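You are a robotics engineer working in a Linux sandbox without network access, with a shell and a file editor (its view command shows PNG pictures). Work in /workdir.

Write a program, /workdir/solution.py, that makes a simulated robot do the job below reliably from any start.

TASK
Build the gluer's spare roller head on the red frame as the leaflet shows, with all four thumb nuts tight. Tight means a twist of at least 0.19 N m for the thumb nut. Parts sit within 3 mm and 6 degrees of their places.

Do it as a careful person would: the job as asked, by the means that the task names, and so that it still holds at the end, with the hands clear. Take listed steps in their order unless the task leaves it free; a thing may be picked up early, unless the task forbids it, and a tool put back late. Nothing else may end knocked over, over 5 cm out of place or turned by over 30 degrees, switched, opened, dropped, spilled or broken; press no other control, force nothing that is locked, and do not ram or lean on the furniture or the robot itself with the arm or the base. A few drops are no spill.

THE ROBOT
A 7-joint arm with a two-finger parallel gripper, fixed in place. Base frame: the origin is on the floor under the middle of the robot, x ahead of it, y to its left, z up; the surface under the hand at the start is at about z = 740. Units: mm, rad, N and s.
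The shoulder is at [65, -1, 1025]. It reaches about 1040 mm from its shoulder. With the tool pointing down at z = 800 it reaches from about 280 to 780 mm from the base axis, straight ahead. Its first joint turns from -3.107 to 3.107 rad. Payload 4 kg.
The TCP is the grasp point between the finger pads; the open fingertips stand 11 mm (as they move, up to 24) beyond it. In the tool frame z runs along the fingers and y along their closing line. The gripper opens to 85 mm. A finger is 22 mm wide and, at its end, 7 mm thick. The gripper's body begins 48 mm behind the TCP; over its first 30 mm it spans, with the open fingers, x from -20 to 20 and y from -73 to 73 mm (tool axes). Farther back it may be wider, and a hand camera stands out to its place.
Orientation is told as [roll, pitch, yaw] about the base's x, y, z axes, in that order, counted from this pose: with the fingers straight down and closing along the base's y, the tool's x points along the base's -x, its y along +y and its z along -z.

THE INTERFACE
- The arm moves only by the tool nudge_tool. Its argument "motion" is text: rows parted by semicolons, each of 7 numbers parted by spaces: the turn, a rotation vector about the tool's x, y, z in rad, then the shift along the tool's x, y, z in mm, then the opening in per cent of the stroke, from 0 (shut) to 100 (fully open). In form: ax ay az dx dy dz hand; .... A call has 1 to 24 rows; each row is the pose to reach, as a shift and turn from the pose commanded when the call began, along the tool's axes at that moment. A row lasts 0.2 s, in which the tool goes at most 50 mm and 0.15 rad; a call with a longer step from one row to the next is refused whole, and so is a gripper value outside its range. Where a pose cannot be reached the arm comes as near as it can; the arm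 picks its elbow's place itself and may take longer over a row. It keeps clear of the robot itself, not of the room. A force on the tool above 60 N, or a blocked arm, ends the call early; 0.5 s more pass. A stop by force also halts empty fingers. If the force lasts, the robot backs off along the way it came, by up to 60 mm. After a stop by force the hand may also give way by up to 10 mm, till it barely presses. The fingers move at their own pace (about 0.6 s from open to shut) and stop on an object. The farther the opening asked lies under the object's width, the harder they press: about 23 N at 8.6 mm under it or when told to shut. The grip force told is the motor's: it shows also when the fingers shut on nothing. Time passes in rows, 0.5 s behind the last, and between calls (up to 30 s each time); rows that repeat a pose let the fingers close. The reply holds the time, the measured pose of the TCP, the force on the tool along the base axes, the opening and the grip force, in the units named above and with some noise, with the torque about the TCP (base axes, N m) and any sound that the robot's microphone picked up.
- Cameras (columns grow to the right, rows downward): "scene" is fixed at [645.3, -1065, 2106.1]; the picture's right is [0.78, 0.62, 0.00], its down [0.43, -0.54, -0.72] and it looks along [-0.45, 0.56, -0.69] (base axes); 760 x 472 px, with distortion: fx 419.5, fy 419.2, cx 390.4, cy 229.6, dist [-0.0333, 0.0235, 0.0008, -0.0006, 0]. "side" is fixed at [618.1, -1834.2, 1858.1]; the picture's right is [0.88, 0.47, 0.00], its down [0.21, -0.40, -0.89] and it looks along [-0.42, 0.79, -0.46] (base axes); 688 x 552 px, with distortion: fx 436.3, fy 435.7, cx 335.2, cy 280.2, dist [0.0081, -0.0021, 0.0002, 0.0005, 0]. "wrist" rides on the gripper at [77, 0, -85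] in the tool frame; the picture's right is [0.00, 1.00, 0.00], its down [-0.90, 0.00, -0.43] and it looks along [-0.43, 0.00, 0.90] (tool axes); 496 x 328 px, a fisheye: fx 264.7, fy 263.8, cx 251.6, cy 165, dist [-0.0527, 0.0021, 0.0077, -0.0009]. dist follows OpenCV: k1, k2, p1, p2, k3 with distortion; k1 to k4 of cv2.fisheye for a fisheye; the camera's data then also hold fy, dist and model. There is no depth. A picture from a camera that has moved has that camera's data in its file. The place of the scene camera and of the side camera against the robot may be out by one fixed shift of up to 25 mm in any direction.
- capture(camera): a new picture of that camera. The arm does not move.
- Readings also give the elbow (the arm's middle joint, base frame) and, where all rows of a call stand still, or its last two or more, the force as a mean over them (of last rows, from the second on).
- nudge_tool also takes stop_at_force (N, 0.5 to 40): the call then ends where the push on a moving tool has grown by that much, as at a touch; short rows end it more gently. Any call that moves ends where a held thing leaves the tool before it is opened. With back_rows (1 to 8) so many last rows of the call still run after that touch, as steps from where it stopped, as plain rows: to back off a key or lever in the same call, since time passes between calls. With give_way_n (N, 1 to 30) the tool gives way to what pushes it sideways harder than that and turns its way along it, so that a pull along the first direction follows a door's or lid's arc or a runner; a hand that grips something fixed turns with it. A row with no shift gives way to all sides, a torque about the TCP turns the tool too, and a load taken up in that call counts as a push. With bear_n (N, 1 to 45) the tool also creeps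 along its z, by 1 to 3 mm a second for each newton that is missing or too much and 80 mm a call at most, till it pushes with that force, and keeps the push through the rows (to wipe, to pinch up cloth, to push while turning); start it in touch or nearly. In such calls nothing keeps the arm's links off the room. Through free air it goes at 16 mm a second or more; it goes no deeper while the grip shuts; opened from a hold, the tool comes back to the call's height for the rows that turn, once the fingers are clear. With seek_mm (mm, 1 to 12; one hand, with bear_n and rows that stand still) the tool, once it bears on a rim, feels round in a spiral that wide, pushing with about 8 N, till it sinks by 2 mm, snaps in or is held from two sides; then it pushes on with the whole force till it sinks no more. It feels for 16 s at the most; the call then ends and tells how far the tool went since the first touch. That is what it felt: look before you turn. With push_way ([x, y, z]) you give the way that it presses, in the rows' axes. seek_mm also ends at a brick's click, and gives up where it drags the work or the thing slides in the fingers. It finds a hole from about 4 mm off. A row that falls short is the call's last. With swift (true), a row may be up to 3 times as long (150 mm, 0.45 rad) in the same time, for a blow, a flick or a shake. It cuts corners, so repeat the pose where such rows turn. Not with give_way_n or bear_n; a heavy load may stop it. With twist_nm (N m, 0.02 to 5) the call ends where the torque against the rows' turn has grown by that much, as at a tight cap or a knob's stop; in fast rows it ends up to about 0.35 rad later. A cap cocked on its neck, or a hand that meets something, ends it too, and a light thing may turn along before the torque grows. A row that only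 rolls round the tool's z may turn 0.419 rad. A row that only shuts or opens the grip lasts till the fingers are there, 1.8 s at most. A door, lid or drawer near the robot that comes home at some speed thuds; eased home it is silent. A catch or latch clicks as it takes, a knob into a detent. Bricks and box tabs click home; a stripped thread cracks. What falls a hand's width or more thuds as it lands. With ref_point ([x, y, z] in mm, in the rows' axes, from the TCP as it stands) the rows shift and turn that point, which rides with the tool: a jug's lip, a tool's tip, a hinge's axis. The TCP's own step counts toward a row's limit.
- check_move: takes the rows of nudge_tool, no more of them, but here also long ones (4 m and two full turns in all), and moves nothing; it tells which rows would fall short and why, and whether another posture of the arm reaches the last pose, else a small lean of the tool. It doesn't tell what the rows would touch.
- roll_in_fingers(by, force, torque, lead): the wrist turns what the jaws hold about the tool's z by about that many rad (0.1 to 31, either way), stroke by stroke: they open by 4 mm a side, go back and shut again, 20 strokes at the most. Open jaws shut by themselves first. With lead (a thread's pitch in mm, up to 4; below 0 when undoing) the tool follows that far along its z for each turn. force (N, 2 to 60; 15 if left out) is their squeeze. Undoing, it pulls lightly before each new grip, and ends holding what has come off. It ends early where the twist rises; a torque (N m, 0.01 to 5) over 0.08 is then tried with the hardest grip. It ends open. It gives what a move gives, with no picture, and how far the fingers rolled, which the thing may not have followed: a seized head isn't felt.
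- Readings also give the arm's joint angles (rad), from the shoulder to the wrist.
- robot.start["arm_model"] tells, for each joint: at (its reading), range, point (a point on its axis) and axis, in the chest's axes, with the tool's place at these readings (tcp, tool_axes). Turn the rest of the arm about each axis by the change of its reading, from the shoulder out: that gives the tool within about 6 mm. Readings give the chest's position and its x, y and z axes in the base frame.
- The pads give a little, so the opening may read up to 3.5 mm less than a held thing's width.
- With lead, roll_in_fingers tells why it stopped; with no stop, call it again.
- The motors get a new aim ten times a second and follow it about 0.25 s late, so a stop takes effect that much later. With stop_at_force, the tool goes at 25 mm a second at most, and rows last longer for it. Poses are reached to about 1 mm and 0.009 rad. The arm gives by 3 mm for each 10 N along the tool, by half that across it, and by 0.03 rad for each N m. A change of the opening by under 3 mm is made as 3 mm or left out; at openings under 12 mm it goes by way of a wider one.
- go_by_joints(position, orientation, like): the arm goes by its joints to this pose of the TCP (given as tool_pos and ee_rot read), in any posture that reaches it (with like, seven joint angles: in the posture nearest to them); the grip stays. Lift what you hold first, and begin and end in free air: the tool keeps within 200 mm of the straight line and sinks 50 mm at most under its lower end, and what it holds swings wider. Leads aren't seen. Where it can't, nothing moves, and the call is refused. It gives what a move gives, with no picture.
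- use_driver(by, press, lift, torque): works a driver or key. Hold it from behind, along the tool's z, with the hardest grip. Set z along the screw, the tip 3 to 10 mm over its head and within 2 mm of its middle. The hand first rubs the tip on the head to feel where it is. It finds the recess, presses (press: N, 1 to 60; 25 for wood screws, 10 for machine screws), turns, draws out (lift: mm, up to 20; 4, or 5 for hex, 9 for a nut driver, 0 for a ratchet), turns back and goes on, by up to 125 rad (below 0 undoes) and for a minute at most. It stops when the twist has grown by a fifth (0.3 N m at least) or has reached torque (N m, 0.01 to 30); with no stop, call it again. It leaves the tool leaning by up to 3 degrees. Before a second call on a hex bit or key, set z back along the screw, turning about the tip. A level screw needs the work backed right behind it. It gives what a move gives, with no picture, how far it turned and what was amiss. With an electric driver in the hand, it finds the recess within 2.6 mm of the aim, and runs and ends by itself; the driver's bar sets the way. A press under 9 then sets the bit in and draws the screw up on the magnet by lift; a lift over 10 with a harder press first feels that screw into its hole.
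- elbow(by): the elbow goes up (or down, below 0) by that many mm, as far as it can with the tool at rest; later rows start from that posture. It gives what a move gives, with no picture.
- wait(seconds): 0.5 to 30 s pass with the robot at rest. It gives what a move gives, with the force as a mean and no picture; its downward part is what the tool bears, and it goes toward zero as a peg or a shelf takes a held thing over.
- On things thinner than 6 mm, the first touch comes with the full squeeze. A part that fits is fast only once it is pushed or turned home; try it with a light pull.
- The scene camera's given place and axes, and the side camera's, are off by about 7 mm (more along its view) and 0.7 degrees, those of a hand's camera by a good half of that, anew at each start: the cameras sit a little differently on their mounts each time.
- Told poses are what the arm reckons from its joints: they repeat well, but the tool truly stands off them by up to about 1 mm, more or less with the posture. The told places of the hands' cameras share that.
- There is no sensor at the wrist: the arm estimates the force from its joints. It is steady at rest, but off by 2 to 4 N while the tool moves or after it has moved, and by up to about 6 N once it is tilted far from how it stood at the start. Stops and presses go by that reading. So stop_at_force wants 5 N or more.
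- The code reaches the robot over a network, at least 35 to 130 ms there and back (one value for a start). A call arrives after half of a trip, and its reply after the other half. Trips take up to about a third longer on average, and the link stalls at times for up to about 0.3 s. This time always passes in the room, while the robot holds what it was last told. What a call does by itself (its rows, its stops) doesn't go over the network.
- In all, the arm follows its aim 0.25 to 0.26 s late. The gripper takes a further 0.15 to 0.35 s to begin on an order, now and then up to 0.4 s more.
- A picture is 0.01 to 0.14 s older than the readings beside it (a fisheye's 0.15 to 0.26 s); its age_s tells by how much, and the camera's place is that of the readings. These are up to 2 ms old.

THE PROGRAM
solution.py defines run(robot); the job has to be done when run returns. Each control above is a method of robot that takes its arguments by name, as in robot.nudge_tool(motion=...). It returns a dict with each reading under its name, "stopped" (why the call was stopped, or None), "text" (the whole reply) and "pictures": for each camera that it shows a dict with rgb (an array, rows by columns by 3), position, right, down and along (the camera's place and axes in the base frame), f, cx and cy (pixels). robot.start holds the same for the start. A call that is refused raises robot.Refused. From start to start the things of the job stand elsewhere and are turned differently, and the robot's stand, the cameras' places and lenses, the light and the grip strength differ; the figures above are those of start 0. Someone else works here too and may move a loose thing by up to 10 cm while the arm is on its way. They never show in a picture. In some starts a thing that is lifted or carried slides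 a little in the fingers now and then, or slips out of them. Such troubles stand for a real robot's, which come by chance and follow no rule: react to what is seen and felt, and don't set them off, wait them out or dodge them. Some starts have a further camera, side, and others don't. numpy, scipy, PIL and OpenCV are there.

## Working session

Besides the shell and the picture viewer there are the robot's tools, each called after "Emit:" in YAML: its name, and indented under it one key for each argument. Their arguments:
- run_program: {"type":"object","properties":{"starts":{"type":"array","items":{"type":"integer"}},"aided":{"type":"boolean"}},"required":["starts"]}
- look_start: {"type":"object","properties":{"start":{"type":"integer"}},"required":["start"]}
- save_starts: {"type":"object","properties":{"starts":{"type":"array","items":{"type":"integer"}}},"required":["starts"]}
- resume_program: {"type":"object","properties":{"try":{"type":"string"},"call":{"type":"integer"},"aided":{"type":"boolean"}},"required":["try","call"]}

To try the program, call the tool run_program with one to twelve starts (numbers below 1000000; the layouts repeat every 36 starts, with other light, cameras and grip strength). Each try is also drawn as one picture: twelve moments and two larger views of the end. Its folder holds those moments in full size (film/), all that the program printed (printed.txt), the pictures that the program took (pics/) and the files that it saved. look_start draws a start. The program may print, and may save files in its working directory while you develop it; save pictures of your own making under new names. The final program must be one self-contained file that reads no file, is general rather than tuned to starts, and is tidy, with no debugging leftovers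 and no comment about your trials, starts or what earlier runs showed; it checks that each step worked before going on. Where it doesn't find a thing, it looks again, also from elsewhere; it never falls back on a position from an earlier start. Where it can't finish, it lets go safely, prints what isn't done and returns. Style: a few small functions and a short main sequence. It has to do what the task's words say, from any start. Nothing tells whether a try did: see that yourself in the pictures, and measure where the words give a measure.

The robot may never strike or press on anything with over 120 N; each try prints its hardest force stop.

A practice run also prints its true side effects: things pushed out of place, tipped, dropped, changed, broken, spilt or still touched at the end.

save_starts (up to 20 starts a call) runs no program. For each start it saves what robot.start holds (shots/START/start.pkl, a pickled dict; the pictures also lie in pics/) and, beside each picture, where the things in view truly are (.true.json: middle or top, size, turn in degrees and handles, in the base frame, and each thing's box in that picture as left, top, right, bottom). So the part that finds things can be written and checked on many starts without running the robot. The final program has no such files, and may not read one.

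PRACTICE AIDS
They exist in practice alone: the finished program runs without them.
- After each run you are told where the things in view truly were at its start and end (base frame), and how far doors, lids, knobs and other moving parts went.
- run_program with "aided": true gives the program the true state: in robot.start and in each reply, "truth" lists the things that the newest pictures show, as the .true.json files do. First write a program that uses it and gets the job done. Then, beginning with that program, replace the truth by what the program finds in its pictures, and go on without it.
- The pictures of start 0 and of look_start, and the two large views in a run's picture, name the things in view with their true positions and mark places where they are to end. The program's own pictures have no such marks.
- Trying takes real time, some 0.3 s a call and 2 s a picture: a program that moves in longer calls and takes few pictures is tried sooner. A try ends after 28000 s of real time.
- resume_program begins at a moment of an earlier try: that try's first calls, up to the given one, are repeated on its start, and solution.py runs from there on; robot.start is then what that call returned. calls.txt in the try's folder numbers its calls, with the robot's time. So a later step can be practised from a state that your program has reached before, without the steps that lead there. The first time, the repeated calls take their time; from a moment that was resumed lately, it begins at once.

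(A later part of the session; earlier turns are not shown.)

View /workdir/pics/a.png

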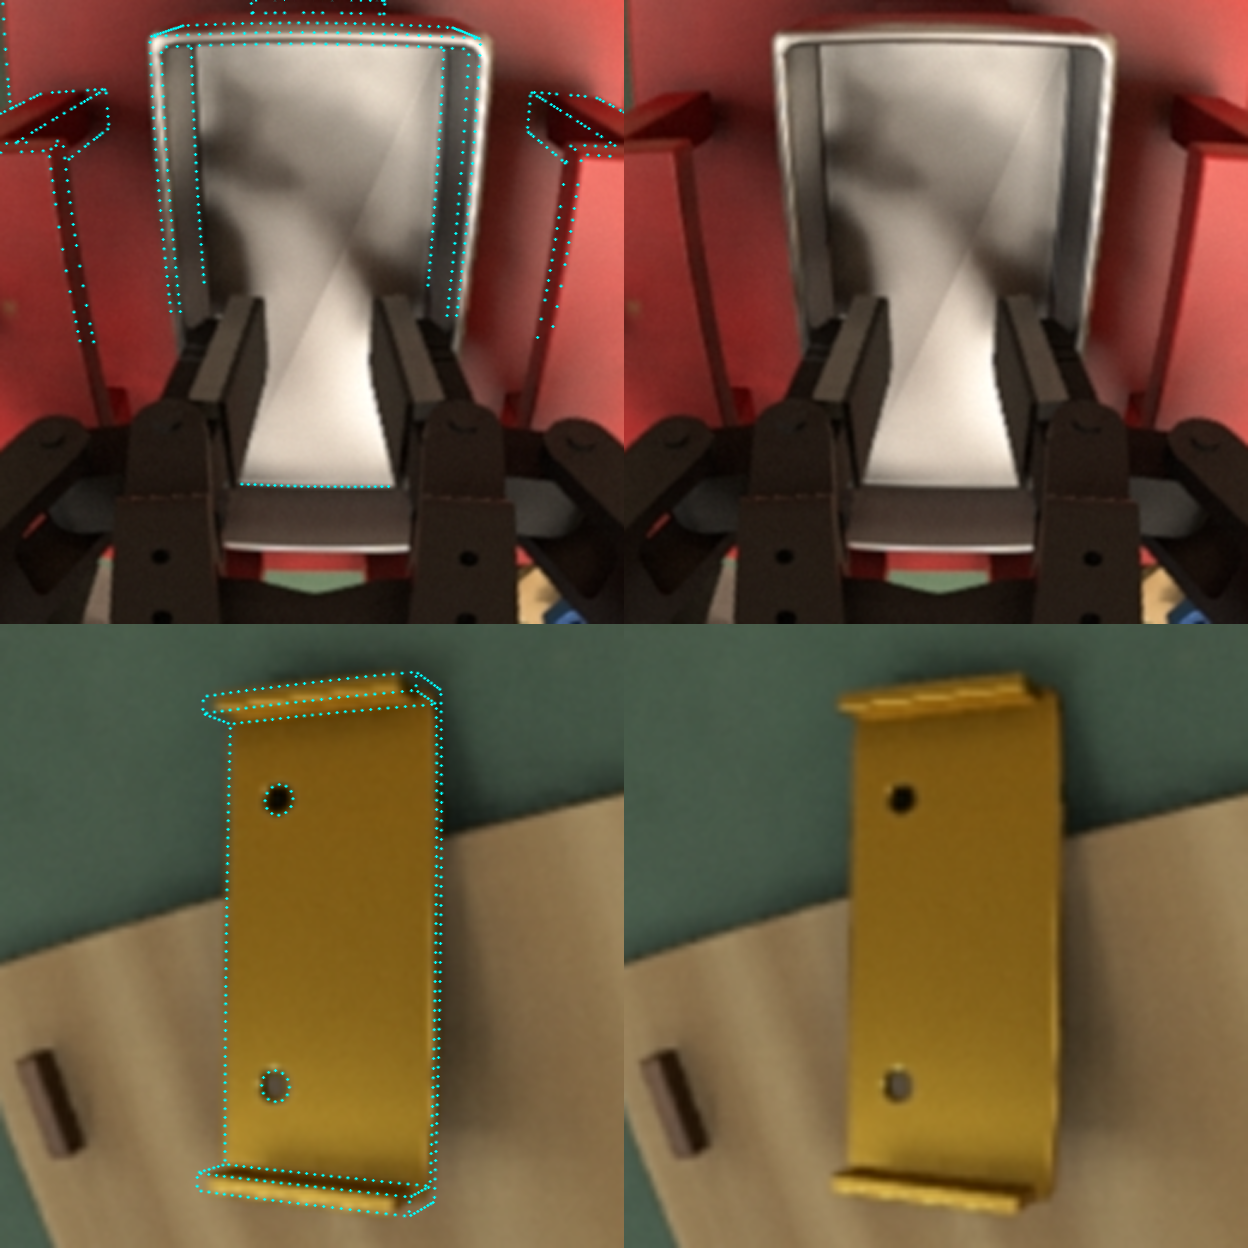

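```bash
cd /workdir && wc -l src/*.py && cat src/1_model.py
```

```text
  293 src/1_model.py
  294 src/2_vision.py
  168 src/3_bench.py
  165 src/4_arm.py
  111 src/5_look.py
  173 src/6_plan.py
  313 src/7_work.py
 1517 total
"""Builds the gluer's spare roller head on the red frame, in the order of the leaflet.

Models of the parts are fitted to the hand camera's pictures. Lengths are in mm, angles in rad,
and a pose is a 4 x 4 matrix in the base frame.
"""
from dataclasses import dataclass
from functools import lru_cache
from itertools import product

import cv2
import numpy as np
from numpy.linalg import inv, norm
from scipy.spatial.transform import Rotation

X, Y, Z = np.eye(3)
TABLE, BOARD = 740.0, 749.0
STUD_TOP = 166.0  # above the frame's foot
THREAD = 6.5      # how far above its seat a nut's thread takes
SHOULDER = np.array([60.0, 0.0, 1025.0])


class Trouble(Exception):
    """A step did not work out."""


# ---------------------------------------------------------------- geometry

def pose(place=(0, 0, 0), turn=(0, 0, 0)):
    result = np.eye(4)
    result[:3, :3] = cv2.Rodrigues(np.array(turn, float))[0]
    result[:3, 3] = place
    return result


def put_at(T, place):
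    return pose(place - T[:3, 3]) @ T


def apply(T, points):
    return np.asarray(points, float) @ T[:3, :3].T + T[:3, 3]


def turn_of(T):
    return Rotation.from_matrix(T[:3, :3]).as_rotvec()


def angle(a, b):
    return np.arctan2(norm(np.cross(a, b)), np.dot(a, b))


def wrap(a):
    return (a + np.pi) % (2 * np.pi) - np.pi


def around(count):
    return np.arange(count) * 2 * np.pi / count


def spaced(low, high, step):
    """The middles of equal pieces, about a step long, from low to high."""
    count = max(1, round((high - low) / step))
    return low + (np.arange(count) + 0.5) * (high - low) / count


def lattice(*axes):
    return np.stack(np.meshgrid(*axes, indexing='ij'), -1).reshape(-1, len(axes)).astype(float)


def mirrored(box, *axes):
    boxes = [tuple(box)]
    for axis in axes:
        boxes += [tuple(-v if i // 2 == axis else v for i, v in enumerate(b)) for b in boxes]
    return boxes


def on_rod(rod, height, heading, scale=1.0):
    axis, u, v, radius = rod[:4]
    rows = np.broadcast_arrays(height, u + scale * radius * np.cos(heading), v + scale * radius * np.sin(heading))
    return np.array([rows[(i - axis) % 3].ravel() for i in range(3)]).T


class Shape:
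    """Boxes (x0, x1, y0, y1, z0, z1), and rods and holes (axis, u, v, radius, from, to)."""

    def __init__(self, boxes=(), rods=(), holes=(), step=1.5, grain=1.4):
        corners = np.array(boxes, float).reshape(-1, 3, 2)
        self.low, self.high, self.rods, self.step = corners.min(2), corners.max(2), rods, step
        edges = [*self.box_edges(), *self.rims([*rods, *holes])]
        self.edges, self.tangents = (np.vstack(part) for part in zip(*edges))
        self.skin = np.vstack(list(self.faces(grain)))
        self.pieces = [lattice(*box) for box in corners]
        self.pieces += [on_rod(rod, np.array(rod[4:])[:, None], around(16)) for rod in rods]
        self.middle = (self.skin.min(0) + self.skin.max(0)) / 2
        self.size = np.ptp(self.skin, axis=0)

    def box_edges(self):
        for (low, high), axis in product(zip(self.low, self.high), range(3)):
            points = lattice(*[spaced(low[i], high[i], self.step) if i == axis else (low[i], high[i])
                               for i in range(3)])
            along, u, v = np.roll(np.eye(3), -axis, 0)
            filled = sum(self.contains(points + 0.1 * (i * u + j * v)) for i, j in product((1, -1), repeat=2))
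            points = points[filled % 2 == 1]
            yield points, np.tile(along, (len(points), 1))

    def rims(self, rods):
        for rod in rods:
            heading = around(max(12, round(2 * np.pi * rod[3] / self.step)))
            for height in rod[4:]:
                yield on_rod(rod, height, heading), on_rod((rod[0], 0, 0, 1), 0, heading + np.pi / 2)

    def faces(self, grain):
        def span(low, high):
            return np.linspace(low, high, int((high - low) / grain) + 2)
        for (low, high), axis in product(zip(self.low, self.high), range(3)):
            yield lattice(*[(low[i], high[i]) if i == axis else span(low[i], high[i]) for i in range(3)])
        for rod in self.rods:
            heading = around(int(2 * np.pi * rod[3] / grain) + 4)
            yield on_rod(rod, span(*rod[4:])[:, None], heading)
            for height in rod[4:]:
                yield on_rod(rod, height, heading, span(0, rod[3])[:, None] / rod[3])

    def contains(self, points, margin=0.0):
        inside = ((points[:, None] > self.low - margin) & (points[:, None] < self.high + margin)).all(2).any(1)
        for axis, u, v, radius, low, high in self.rods:
            h, a, b = np.roll(points, -axis, 1).T
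            inside |= (np.hypot(a - u, b - v) < radius + margin) & (h > low - margin) & (h < high + margin)
        return inside

    def hides(self, eye, points, shrink=0.15):
        """For each point: does the shape lie between it and the eye?"""
        starts = np.float32(points.T)
        rays = np.float32(eye)[:, None] - starts + np.float32(1e-4)
        a, b = ((np.float32(side.T)[:, :, None] - starts[:, None]) / rays[:, None]
                for side in (self.low + shrink, self.high - shrink))
        hidden = (np.minimum(a, b).max(0, initial=0) < np.maximum(a, b).min(0, initial=1)).any(0)
        for axis, u, v, radius, low, high in self.rods:
            order = [axis, (axis + 1) % 3, (axis + 2) % 3]
            (h, p, q), (dh, dp, dq) = starts[order] - [[0], [u], [v]], rays[order]
            square = dp * dp + dq * dq
            nearest = -(p * dp + q * dq) / square
            half = np.sqrt(np.maximum(nearest ** 2 - (p * p + q * q - (radius - shrink) ** 2) / square, 0))
            a, b = (low + shrink - h) / dh, (high - shrink - h) / dh
            hidden |= (np.maximum(np.maximum(nearest - half, 0), np.minimum(a, b))
                       < np.minimum(np.minimum(nearest + half, 1), np.maximum(a, b)))
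        return hidden

    def outline(self, eye, most):
        """Points and tangents of the edges that an eye sees, and the length that each stands for."""
        points, tangents = [self.edges], [self.tangents]
        for rod in self.rods:
            u, v = eye[(rod[0] + 1) % 3] - rod[1], eye[(rod[0] + 2) % 3] - rod[2]
            grazing = np.arctan2(v, u) + np.array([[1], [-1]]) * np.arccos(min(1, rod[3] / np.hypot(u, v)))
            points.append(on_rod(rod, spaced(*rod[4:], self.step), grazing))
            tangents.append(0 * points[-1] + (X, Y, Z)[rod[0]])
        points, tangents = np.vstack(points), np.vstack(tangents)
        share = min(1, most / len(points))
        chosen = np.flatnonzero(np.arange(len(points)) * 0.618034 % 1 < share)
        chosen = chosen[~self.hides(eye, points[chosen])]
        return points[chosen], tangents[chosen], self.step / share


# ---------------------------------------------------------------- the gripper and the parts

def fingertip(width):
    """How far the fingertips stand beyond the TCP."""
    return np.sqrt(57.5 ** 2 - (width / 2 - 5.5) ** 2) - 33


@lru_cache
def gripper(width):
    tip, half = fingertip(width), width / 2
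    finger = [(-11, 11, half, half + 7.2, tip - 38, tip), (-13.5, 13.5, half + 5, half + 15, tip - 38, tip - 5.5),
              (-20, 20, max(half - 5, 9), half + 25, -66, tip - 38), (-14, 14, half + 9, 63 + width / 7, -100, tip - 48)]
    body = [(-12.5, 12.5, -45, 45, -100, -48), (66, 95, -13, 13, -125, -84), (30, 95, -20, 20, -125, -103),
            (0, 82, -48, 48, -168, -145)]
    return Shape([box for link in finger for box in mirrored(link, 1)] + body,
                 [(2, 0, 0, 39, -146, -98), (2, 0, 0, 47, -230, -146)], step=50, grain=3)


@lru_cache
def fingers(width):
    """What of the gripper can stand in the camera's way."""
    tip, half = fingertip(width), width / 2
    return Shape(mirrored((-12, 12, half - 0.5, half + 8.5, tip - 38, tip + 1), 1)
                 + mirrored((-10, 10, half, half + 16, tip - 38, tip - 5), 1)
                 + mirrored((-21, 21, half - 1, half + 38, -100, tip - 37), 1)
                 + [(-21, 21, -45, 45, -100, -47)], step=50, grain=5)


def bearing_block(height, notch):
    return Shape([(-10.4, 10.4, -14.5, 14.5, 0, notch)] + mirrored((6.6, 10.4, 14.5, 20.5, 0, height), 0, 1)
                 + mirrored((-10.4, 10.4, 6.4, 14.5, notch, height - 2), 1)
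                 + mirrored((-10.4, 10.4, 7.9, 14.5, height - 2, height), 1))


def roller(radius):
    ends = [(6, 55, 100), (6, -100, -55), (8.5, 71, 74), (8.5, -74, -71)]
    return Shape(rods=[(0, 0, 0, *rod) for rod in [(radius, -55, 55), *ends]], step=2)


def uprights(radius, low, high, xs, ys):
    return [(2, x, y, radius, low, high) for x, y in product(xs, ys)]


# Hue (degrees), saturation and brightness ranges, in pictures balanced on the boards' wood.
COLOURS = dict(
    red=(-12, 12, 0.42, 1, 0.15, 9), mat=(68, 150, 0.11, 0.33, 0.15, 9), wood=(28, 41, 0.33, 0.61, 0.4, 9),
    brass=(32, 70, 0.63, 1, 0.2, 9), glare=(0, 90, 0, 1, 4, 9), green=(100, 140, 0.36, 1, 0.15, 9),
    teal=(145, 185, 0.3, 1, 0.15, 9), blue=(185, 235, 0.25, 1, 0.3, 9), black=(-60, 65, 0, 0.3, 0, 0.46),
    grey=(-60, 68, 0, 0.3, 0.36, 9), pale=(-60, 300, 0, 0.09, 0.2, 9), olive=(36, 50, 0.25, 0.63, 0.2, 0.72))


@dataclass(eq=False)
class Pinch:
    """A way to hold a part."""
    axis: int            # the part's axis along which the fingers close
    width: float
    middle: tuple        # the point between the pads
    depths: tuple        # how far the fingertips may reach past it, the best first
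    cost: float = 0.0
    sense: int = 1       # -1: the fingers spread inside the part


@dataclass(eq=False)
class Kind:
    name: str
    shape: Shape
    colours: tuple
    seats: tuple = ()          # where such parts belong, in the frame's axes
    entry: float = 0.0         # the height in the frame at which its guides take it
    pinches: tuple = ()
    slide: float = 0.0         # how far it may be left to slide down its guides
    round_about: int = None    # the axis about which any turn leaves it the same
    same_turned: tuple = (2,)  # the axes about which half a turn leaves it the same

    @property
    def large(self):
        return self.shape.size.max() > 60


def towers(z, ys=(0,)):
    return tuple((x, y, z) for x, y in product((85.2, -85.2), ys))


def block_pinches(height, depths):
    return Pinch(0, 20.8, (0, 0, height), depths), Pinch(1, 41, (0, 0, height), (7, 3, -2), 0.5)


FRAME = Kind('frame', Shape(
    [(-115, 115, -80, 80, 0, 12.5)]
    + mirrored((79.3, 91, 15.1, 35, 12.5, 139.5), 0, 1) + mirrored((79.3, 91, 17.6, 35, 139.5, 142.5), 0, 1)
    + mirrored((79.3, 91, -15.1, 15.1, 12.5, 40), 0)
    + mirrored((-50, 50, 41.6, 72, 65, 71), 1) + mirrored((39.5, 49.5, 52, 70, 12.5, 65), 0, 1)
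    + mirrored((67, 70, -14.5, 14.5, 12.5, 20.4), 0) + mirrored((37, 53, 30.1, 33.1, 12.5, 20.4), 0, 1),
    uprights(3, 142.5, 166, (85.2, -85.2), (26, -26))
    + uprights(2.5, 71, 80.4, (32, -32), (-63.2,)) + uprights(2.5, 71, 80.4, (20, -20), (63.2,)),
    step=2), ('red',), same_turned=())
TROUGH = Kind('glue trough', Shape(
    [(-66, 66, -29, 29, 0, 2)] + mirrored((-66, 66, 27, 29, 2, 27), 1) + mirrored((64, 66, -27, 27, 2, 27), 0),
    step=2), ('grey', 'pale'), ((0, 0, 12.5),), 20.4,
    (Pinch(1, 24, (0, 0, 15), (5, 3), sense=-1), Pinch(1, 58, (0, 0, 22), (8, 4)),
     *(Pinch(1, 2, (0, y, 20), (10, 5), 0.3) for y in (28, -28)),
     *(Pinch(0, 2, (x, 0, 15), (8, 3), 0.6) for x in (65, -65))), slide=6)
SHORT = Kind('short bearing block', bearing_block(22, 7), ('brass', 'glare'), towers(40), 142.5,
             block_pinches(14, (5, 2, -1)), slide=28)
RIBBED = Kind('ribbed glue roller', roller(23.4), ('olive',), ((0, 0, 53),), 71,
              (Pinch(1, 46.8, (0, 0, 0), (7,)),), slide=20, round_about=0)
COMB = Kind('stripper comb', Shape(
    [(-55, 55, -5, 25, 0, 3), (-55, 55, 21, 25, 3, 15)]
    + [(x - 3.75, x + 3.75, -25, -5, 0, 3) for x in range(-45, 46, 15)],
    holes=uprights(3.4, 0, 3, (20, -20), (12,)), step=2), ('teal',), ((0, 51.2, 71),), 80.4,
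    tuple(Pinch(1, 4, (x, 23, 10), (5, 2, -1), abs(x) / 60) for x in (0, 36, -36)), slide=3, same_turned=())
PLATE = Kind('feed plate', Shape(
    [(-55, 55, -25, 25, 0, 3)] + mirrored((51, 55, -25, 25, 3, 15), 0),
    holes=uprights(3.5, 0, 3, (32, -32), (-12,)), step=2), ('brass', 'glare'), ((0, -51.2, 71),), 80.4,
    (*(Pinch(0, 4, (x, y, 10), (5, 2, -1), abs(y) / 30) for x in (53, -53) for y in (0, -7)),
     *(Pinch(1, 50, (x, 0, 7), (5, 2, -1), 0.8) for x in (49, -49))), slide=3, same_turned=())
TALL = Kind('tall bearing block', bearing_block(48, 32), ('grey', 'pale'), towers(62), 142.5,
            block_pinches(30, (7, 2, -4)))
CHROME = Kind('chrome roller', roller(18), ('grey', 'pale'), ((0, 0, 100),), 119,
              (Pinch(1, 36, (0, 0, 0), (8,)),), slide=2, round_about=0)
KEEPER = Kind('keeper block', Shape(
    [(-10.4, 10.4, -14.5, 14.5, 0, 14)] + mirrored((6.6, 10.4, 14.5, 20.5, 0, 14), 0, 1),
    [(2, 0, 0, 3.4, 14, 20)]), ('black', 'pale'), towers(110), 142.5, block_pinches(8, (5, 2, -1)))
BUFFER = Kind('green buffer', Shape(rods=[(2, 0, 0, 10, 0, 18)], holes=[(2, 0, 0, 3.8, 0, 18)]), ('green',),
              towers(124), 130, (Pinch(0, 20, (0, 0, 9), (5, 2, -2)),), round_about=2, same_turned=(0,))
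BAR = Kind('bridge bar', Shape([(-9, 9, -37, 37, 0, 10)], holes=uprights(3.7, 0, 10, (0,), (26, -26))), ('blue',),
           towers(142.5), 166, (Pinch(0, 18, (0, 0, 5), (4, 1)), Pinch(1, 74, (0, 0, 5), (3, 0), 1)),
           same_turned=(0, 1, 2))
NUT = Kind('thumb nut', Shape(rods=[(2, 0, 0, 12.1, 5, 15), (2, 0, 0, 6, 0, 5)], holes=[(2, 0, 0, 2.6, 0, 15)]),
           ('brass', 'glare'), towers(152.5, (26, -26)), 166, (Pinch(0, 24.2, (0, 0, 10), (5, 2, -1)),),
           round_about=2, same_turned=())
LEAFLET = (TROUGH, SHORT, RIBBED, COMB, PLATE, TALL, CHROME, KEEPER, BUFFER, BAR, NUT)
```

```bash
cd /workdir && cat src/2_vision.py
```

```text
# ---------------------------------------------------------------- pictures

CAMERA = pose((77, 0, -85), (0, -0.446, 0)) @ pose(turn=Z * np.pi / 2)
FREE = np.array([30, 30, 30, 1, 1, 1])  # how loosely a fit is tied to the pose it starts from
UPRIGHT = np.array([30, 30, 1, 0.002, 0.002, 1])


def to_hsv(rgb):
    hsv = cv2.cvtColor(rgb.astype(np.float32) / 255, cv2.COLOR_RGB2HSV)
    hsv[..., 0] = (hsv[..., 0] + 60) % 360 - 60
    return hsv


def within(hsv, ranges):
    return ((hsv >= ranges[::2]) & (hsv <= ranges[1::2])).all(-1)


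def white_balance(picture):
    """The gains that give the boards their usual colour."""
    wood = picture['rgb'][within(to_hsv(picture['rgb']), (27, 42, 0.3, 0.6, 0.42, 1))]
    return np.array([190, 150, 100]) / np.median(wood, 0) if len(wood) > 2000 else np.ones(3)


def balanced_hsv(image, gains):
    """Hue, saturation and brightness, with a clipped red restored and glare set apart."""
    rgb = image * gains
    rgb[..., 0] = np.maximum(rgb[..., 0], (image[..., 0] > 248) * 1.27 * rgb[..., 1])
    hsv = to_hsv(rgb)
    hsv[image[..., 1] > 243] = (60, 0, 5)
    return hsv


def edge_maps(image):
    """How much of an edge lies at or next to each pixel, for eight directions."""
    image = cv2.GaussianBlur(image, (0, 0), 0.7)
    du, dv = (cv2.Sobel(image, cv2.CV_32F, *order) / 8 for order in ((1, 0), (0, 1)))
    uu, uv, vv = (du * du).sum(2), (du * dv).sum(2), (dv * dv).sum(2)
    maps = (((uu - vv) * np.cos(a) + 2 * uv * np.sin(a)) / (uu + vv + 50) for a in around(8))
    return np.uint8([255 * cv2.GaussianBlur(m.clip(0).astype(np.float32) ** 2, (0, 0), 1) for m in maps])


class View:
    """A picture of the hand camera, whose error of mounting is `mount`."""

    def __init__(self, picture, width, gains, mount):
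        self.lens, self.fingers = picture, fingers(round(width))
        told = pose(picture['position'])
        told[:3, :3] = Rotation.from_matrix(np.array([picture[k] for k in ('right', 'down', 'along')]).T).as_matrix()
        self.tool = told @ inv(CAMERA)
        self.remount(mount)
        self.image = cv2.GaussianBlur(picture['rgb'].astype(np.float32), (0, 0), 0.5)
        hsv = balanced_hsv(cv2.GaussianBlur(self.image, (0, 0), 0.6), gains)
        self.colours = np.uint16(sum(within(hsv, ranges) << bit for bit, ranges in enumerate(COLOURS.values())))
        self.edges = edge_maps(self.image)
        rows, columns = self.image.shape[:2]
        self.field = cv2.circle(np.zeros((rows, columns), np.uint8), (columns // 2, rows // 2), 262, 1, -1)
        self.field[:4] = self.field[-4:] = self.field[:, :4] = self.field[:, -4:] = 0

    def remount(self, mount):
        self.camera = self.tool @ CAMERA @ mount
        self.eye = self.camera[:3, 3]

    def mask(self, colours):
        return np.float32(self.colours & sum(1 << list(COLOURS).index(colour) for colour in colours) > 0)

    def project(self, points):
        local, lens = (points - self.eye) @ self.camera[:3, :3], self.lens
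        off = np.hypot(local[..., 0], local[..., 1]) + 1e-9
        theta = np.minimum(np.arctan2(off, local[..., 2]), 1.4)
        (k1, k2, k3, k4), t = lens['dist'][:4], theta * theta
        scale = theta * (1 + t * (k1 + t * (k2 + t * (k3 + t * k4)))) / off
        return local[..., :2] * scale[..., None] * (lens['f'], lens['fy']) + (lens['cx'], lens['cy'])

    def in_the_way(self, place, radius, others=()):
        """Those of the fingers and the other things that may hide something near a place."""
        sight, found = place - self.eye, []
        for shape, T in [(self.fingers, self.tool), *others]:
            offset = apply(T, shape.middle) - self.eye
            along = np.clip(offset @ sight / (sight @ sight), 0, 1)
            if norm(offset - along * sight) < norm(shape.size) / 2 + along * radius:
                found.append((shape, inv(T)))
        return found

    def sees(self, points, others=()):
        seen = lookup(self.field, self.project(points)) > 0
        if seen.any():
            for shape, back in self.in_the_way(points.mean(0), norm(np.ptp(points, axis=0)), others):
                seen[seen] = ~shape.hides(apply(back, self.eye), apply(back, points[seen]), 0)
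        return seen

    def outline(self, shape, T, most=3000):
        """The edge points that face the camera: place, pixel, normal, pixels per mm of shift, length in pixels."""
        points, tangents, step = shape.outline((self.eye - T[:3, 3]) @ T[:3, :3], most)
        points = apply(T, points)
        uv = self.project(points[:, None] + 0.1 * np.eye(4, 3))
        slope = (uv[:, :3] - uv[:, 3:]) * 10
        along = np.einsum('ni,nij->nj', tangents @ T[:3, :3].T, slope)
        length = np.hypot(*along.T) + 1e-9
        return points, uv[:, 3], along[:, ::-1] * [-1, 1] / length[:, None], slope, length * step

    def visible(self, shape, T, others):
        outline = self.outline(shape, T)
        seen = self.sees(outline[0], others)
        return [column[seen] for column in outline]

    def nearest_edges(self, uv, normal, reach):
        """How far along each normal the nearest edge lies, and how clear it is (0 to 1)."""
        steps = np.arange(-round(2 * reach) - 2, round(2 * reach) + 3) / 2
        line = uv[:, None] + steps[:, None] * normal[:, None]
        left, middle, right = (sample(self.image, line + k * (normal[:, None, ::-1] * [1, -1])) for k in (-1, 0, 1))
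        profile = (left + middle + right) / 3
        rise = norm(profile[:, 2:] - profile[:, :-2], axis=2)
        a, b, c, steps = rise[:, :-2], rise[:, 1:-1], rise[:, 2:], steps[2:-2]
        peaks = ((b >= a) & (b > c)) * b / (b + 12) * np.exp(-1.4 * (steps / reach) ** 2)
        rows, best = np.arange(len(uv)), peaks.argmax(1)
        a, b, c = a[rows, best], b[rows, best], c[rows, best]
        offset = steps[best] + 0.25 * ((a - c) / np.minimum(a - 2 * b + c, -1e-6)).clip(-1, 1)
        slant = norm(left - right, axis=2)[rows, best + 2] / 2
        contrast = (profile[rows, best + 2].max(1) / 12).clip(4, 12)
        return offset, (peaks[rows, best] > 0) * ((b - 2 - 1.5 * slant) / contrast).clip(0, 1)

    def covered(self, things):
        """The pixels that things (shape, pose) take up."""
        mask = np.zeros(self.image.shape[:2], np.uint8)
        for shape, T in things:
            for piece in shape.pieces:
                corners = (self.project(apply(T, piece)) * 8).astype(np.int32)
                cv2.fillConvexPoly(mask, cv2.convexHull(corners), 1, shift=3)
        return mask

    def clear_of(self, things):
        """The pixels that show neither the fingers nor the things."""
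        return np.float32(self.field > cv2.dilate(self.covered([(self.fingers, self.tool), *things]), disc(2)))


def disc(radius):
    return cv2.getStructuringElement(cv2.MORPH_ELLIPSE, (2 * radius + 1,) * 2)


def lookup(image, uv):
    u, v = (uv + 0.5).astype(int).T
    return image[v.clip(0, image.shape[0] - 1), u.clip(0, image.shape[1] - 1)]


def sample(image, uv):
    uv = uv.astype(np.float32)
    return cv2.remap(image, uv[..., 0], uv[..., 1], cv2.INTER_LINEAR, borderMode=cv2.BORDER_REPLICATE)


def edge_terms(view, shape, T, others, reach):
    """Edge points, their pixels per mm across the edge, their misses in pixels and their weights."""
    points, uv, normal, slope, length = view.visible(shape, T, others)
    if not len(points):
        return points, points, length, length
    miss, clear = view.nearest_edges(uv, normal, reach)
    return points, np.einsum('nij,nj->ni', slope, normal), miss, clear * np.minimum(length / 2, 1)


def solve(rows, miss, weight, reach, offset, spread):
    """The robust least-squares step, for unknowns that stand `offset` from where they are expected."""
    step, tie = np.zeros(len(spread)), 1 / np.asarray(spread, float) ** 2
    for _ in range(5):
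        w = weight / (1 + ((miss - rows @ step) / (0.3 * reach)) ** 2) ** 1.5
        step = np.linalg.solve(rows.T @ (rows * w[:, None]) + np.diag(tie), rows.T @ (w * miss) - tie * offset)
    return step


def motion_rows(points, across, T):
    return np.c_[across, np.cross(points - T[:3, 3], across)].reshape(-1, 2, 3) @ T[:3, :3]


def fit(shape, T, views, spread=FREE, others=(), reaches=(4, 3, 2.5, 2, 1.5, 1.5), axes=np.eye(4), prior=None):
    """Moves a shape until its edges lie on those in the views; `spread` counts along `axes`."""
    start = put_at(axes, apply(T if prior is None else prior, shape.middle))
    held = inv(start) @ (T if prior is None else prior)
    anchor = T @ inv(held)
    for reach in reaches:
        terms = [edge_terms(view, shape, anchor @ held, others, reach) for view in views]
        points, across, miss, weight = (np.concatenate(part) for part in zip(*terms))
        moved = inv(start) @ anchor
        step = solve(motion_rows(points, across, anchor).reshape(-1, 6), miss, weight, reach,
                     np.r_[moved[:3, 3], turn_of(moved)], spread)
        anchor = anchor @ pose(step[:3], step[3:])
    return anchor @ held


def calibrate(frame, views):
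    """Fits the frame's pose and the camera's error of mounting together."""
    mount = np.eye(4)
    for reach in (10, 8, 6, 5, 4, 3, 2.5, 2, 1.5, 1.5):
        rows, misses, weights = [], [], []
        for view in views:
            view.remount(mount)
            points, across, miss, weight = edge_terms(view, FRAME.shape, frame, (), reach)
            rows.append(np.c_[motion_rows(points, across, frame), -motion_rows(points, across, view.camera)])
            misses.append(miss)
            weights.append(weight)
        rows = np.vstack(rows)
        step = solve(np.c_[rows[:, :, :3].reshape(-1, 6), rows[:, :, 3:].reshape(-1, 6)], np.concatenate(misses),
                     np.concatenate(weights), reach, 0, [9, 9, 1e-3, 1e-5, 1e-5, 0.1, 5, 5, 5, 0.02, 0.02, 0.02])
        frame, mount = frame @ pose(step[:3], step[3:6]), mount @ pose(step[6:9], step[9:])
    for view in views:
        view.remount(mount)
    return frame, mount


@dataclass(eq=False)
class Sighting:
    """A pose for a part, and how well the pictures bear it out."""
    pose: np.ndarray
    edges: float    # the share of its visible edges that were found
    fill: float     # the share of its area that has its colour
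    length: float   # the visible edges, in pixels
    spill: float    # the area around it that has its colour, as a share of its own
    bare: float     # the share of its area that looks like the bench

    @property
    def worth(self):
        """For choosing between poses of one part."""
        return self.length * (self.edges - 0.25 - 0.5 * self.spill - 0.5 * self.bare)

    @property
    def merit(self):
        """For telling whether the part is there at all."""
        return (self.edges + 0.3 * min(self.fill, 0.5) - 0.5 * self.spill - 0.05) * self.length / (self.length + 30)


def judge(kind, T, views, others=()):
    found, length, area, filled, spilt, bare = 0, 1e-9, 1e-9, 0, 0, 0
    for view in views:
        _, uv, normal, _, lengths = view.visible(kind.shape, T, others)
        if len(uv):
            miss, clear = view.nearest_edges(uv, normal, 1.5)
            found, length = found + lengths @ (clear * np.exp(-(miss / 0.9) ** 2)), length + lengths.sum()
            body, clear, colour = view.covered([(kind.shape, T)]), view.clear_of(others), view.mask(kind.colours)
            area, filled = area + (body * clear).sum(), filled + (body * clear * colour).sum()
            spilt += ((cv2.dilate(body, disc(5)) - body) * clear * colour).sum()
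            bare += (body * clear * (1 - colour) * view.mask(('mat', 'wood'))).sum()
    return Sighting(T, found / length, filled / area, length, spilt / area, bare / area)


def search(kind, views, poses, shifts, others=(), keep=6):
    """The most promising of the poses, each moved by the best of the shifts."""
    shape, moves = kind.shape, np.float32(np.c_[shifts, np.ones(len(shifts))])
    inner = shape.skin[np.arange(60) * 7919 % len(shape.skin)] * 0.85 + shape.middle * 0.15
    scores, counts = np.zeros((len(poses), len(shifts))), np.full(len(poses), 30.0)
    for view in views:
        clear, centre = view.clear_of(()), apply(poses[0], shape.middle)
        clear *= 1 - view.covered([(s, T) for s, T in others if norm(apply(T, s.middle) - view.eye) < norm(centre - view.eye)])
        maps = np.concatenate([view.edges, 128 * view.mask(kind.colours)[None]]) * (clear / 255)
        for i, T in enumerate(poses):
            _, uv, normal, slope, _ = view.outline(shape, T, 200)
            fill = view.project(apply(T, inner[:len(uv) // 2]))
            layers = np.r_[np.round(np.arctan2(normal[:, 1], normal[:, 0]) * 8 / np.pi) % 8, np.full(len(fill), 8)]
            terms = np.float32(np.concatenate([np.r_[slope, slope[:len(fill)]], np.r_[uv, fill][:, None] + 0.5], 1))
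            u, v = (np.int32(moves @ terms[..., k].T) for k in (0, 1))
            scores[i] += maps.take(u + v * clear.shape[1] + np.int32(layers * clear.size), mode='clip').sum(1)
            counts[i] += 0.3 * len(uv) + 0.7 * lookup(clear, uv).sum()
    order = np.argsort(-scores.max(1) / counts)[:keep]
    return [pose(shifts[scores[i].argmax()]) @ poses[i] for i in order]


@lru_cache
def ways_to_lie(kind, tipped):
    """Poses on the plane z = 0, about the z axis: upright and a little tilted, or tipped over."""
    shape, ways = kind.shape, {}
    tilts = (0.3, np.pi / 2, np.pi) if tipped else (0, 0.14)
    if not kind.large:
        tilts = (0.85, np.pi / 2, 2.3, 2.8, np.pi) if tipped else (0, 0.35)
    spread, lopsided = np.cov(shape.edges.T), shape.edges.mean(0) + shape.skin.mean(0) - 2 * shape.middle
    for tilt, side, yaw in product(tilts, around(4), around(60 if kind.large else 20)):
        T = pose(turn=Z * yaw) @ pose(turn=Y * tilt) @ pose(turn=Z * side) @ pose(-shape.middle)
        look = np.r_[(T[:3, :3] @ spread @ T[:3, :3].T).ravel(), T[:3, :3] @ lopsided * 10]
        ways.setdefault(tuple(np.round(look + 0.123)), pose(-Z * apply(T, shape.edges)[:, 2].min()) @ T)
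    return list(ways.values())


def candidates(kind, place, views, others, tipped, keep=6):
    """Fitted poses for a part of this kind that lies about this place on the bench."""
    span = np.arange(-6, 7) * 3 if kind.large else np.arange(-4, 5) * 2.5
    poses = [pose((*place[:2], TABLE if place[2] < TABLE + 45 else place[2] - apply(T, kind.shape.middle)[2] - 5)) @ T
             for T in ways_to_lie(kind, tipped)]
    shifts = lattice(span, span, (0, 9, 18) if kind.large else (0, 4.5, 9))
    return [fit(kind.shape, T, views, others=others) for T in search(kind, views, poses, shifts, others, keep)]


def neighbours(kind, T, views, others):
    """Fitted poses that are easily taken for this one."""
    middle = pose(kind.shape.middle)
    moves = [pose(axis * by) for axis, by in product((X, Y, Z), (-10, -5, 5, 10))]
    moves += [middle @ pose(turn=axis * by) @ inv(middle) for axis, by in product((X, Y, Z), (-1.57, -0.4, 0.4, 1.57, 3.14))]
    return [fit(kind.shape, T @ move, views, others=others, reaches=(6, 4, 3, 2.5, 2, 1.5, 1.5)) for move in moves]
```

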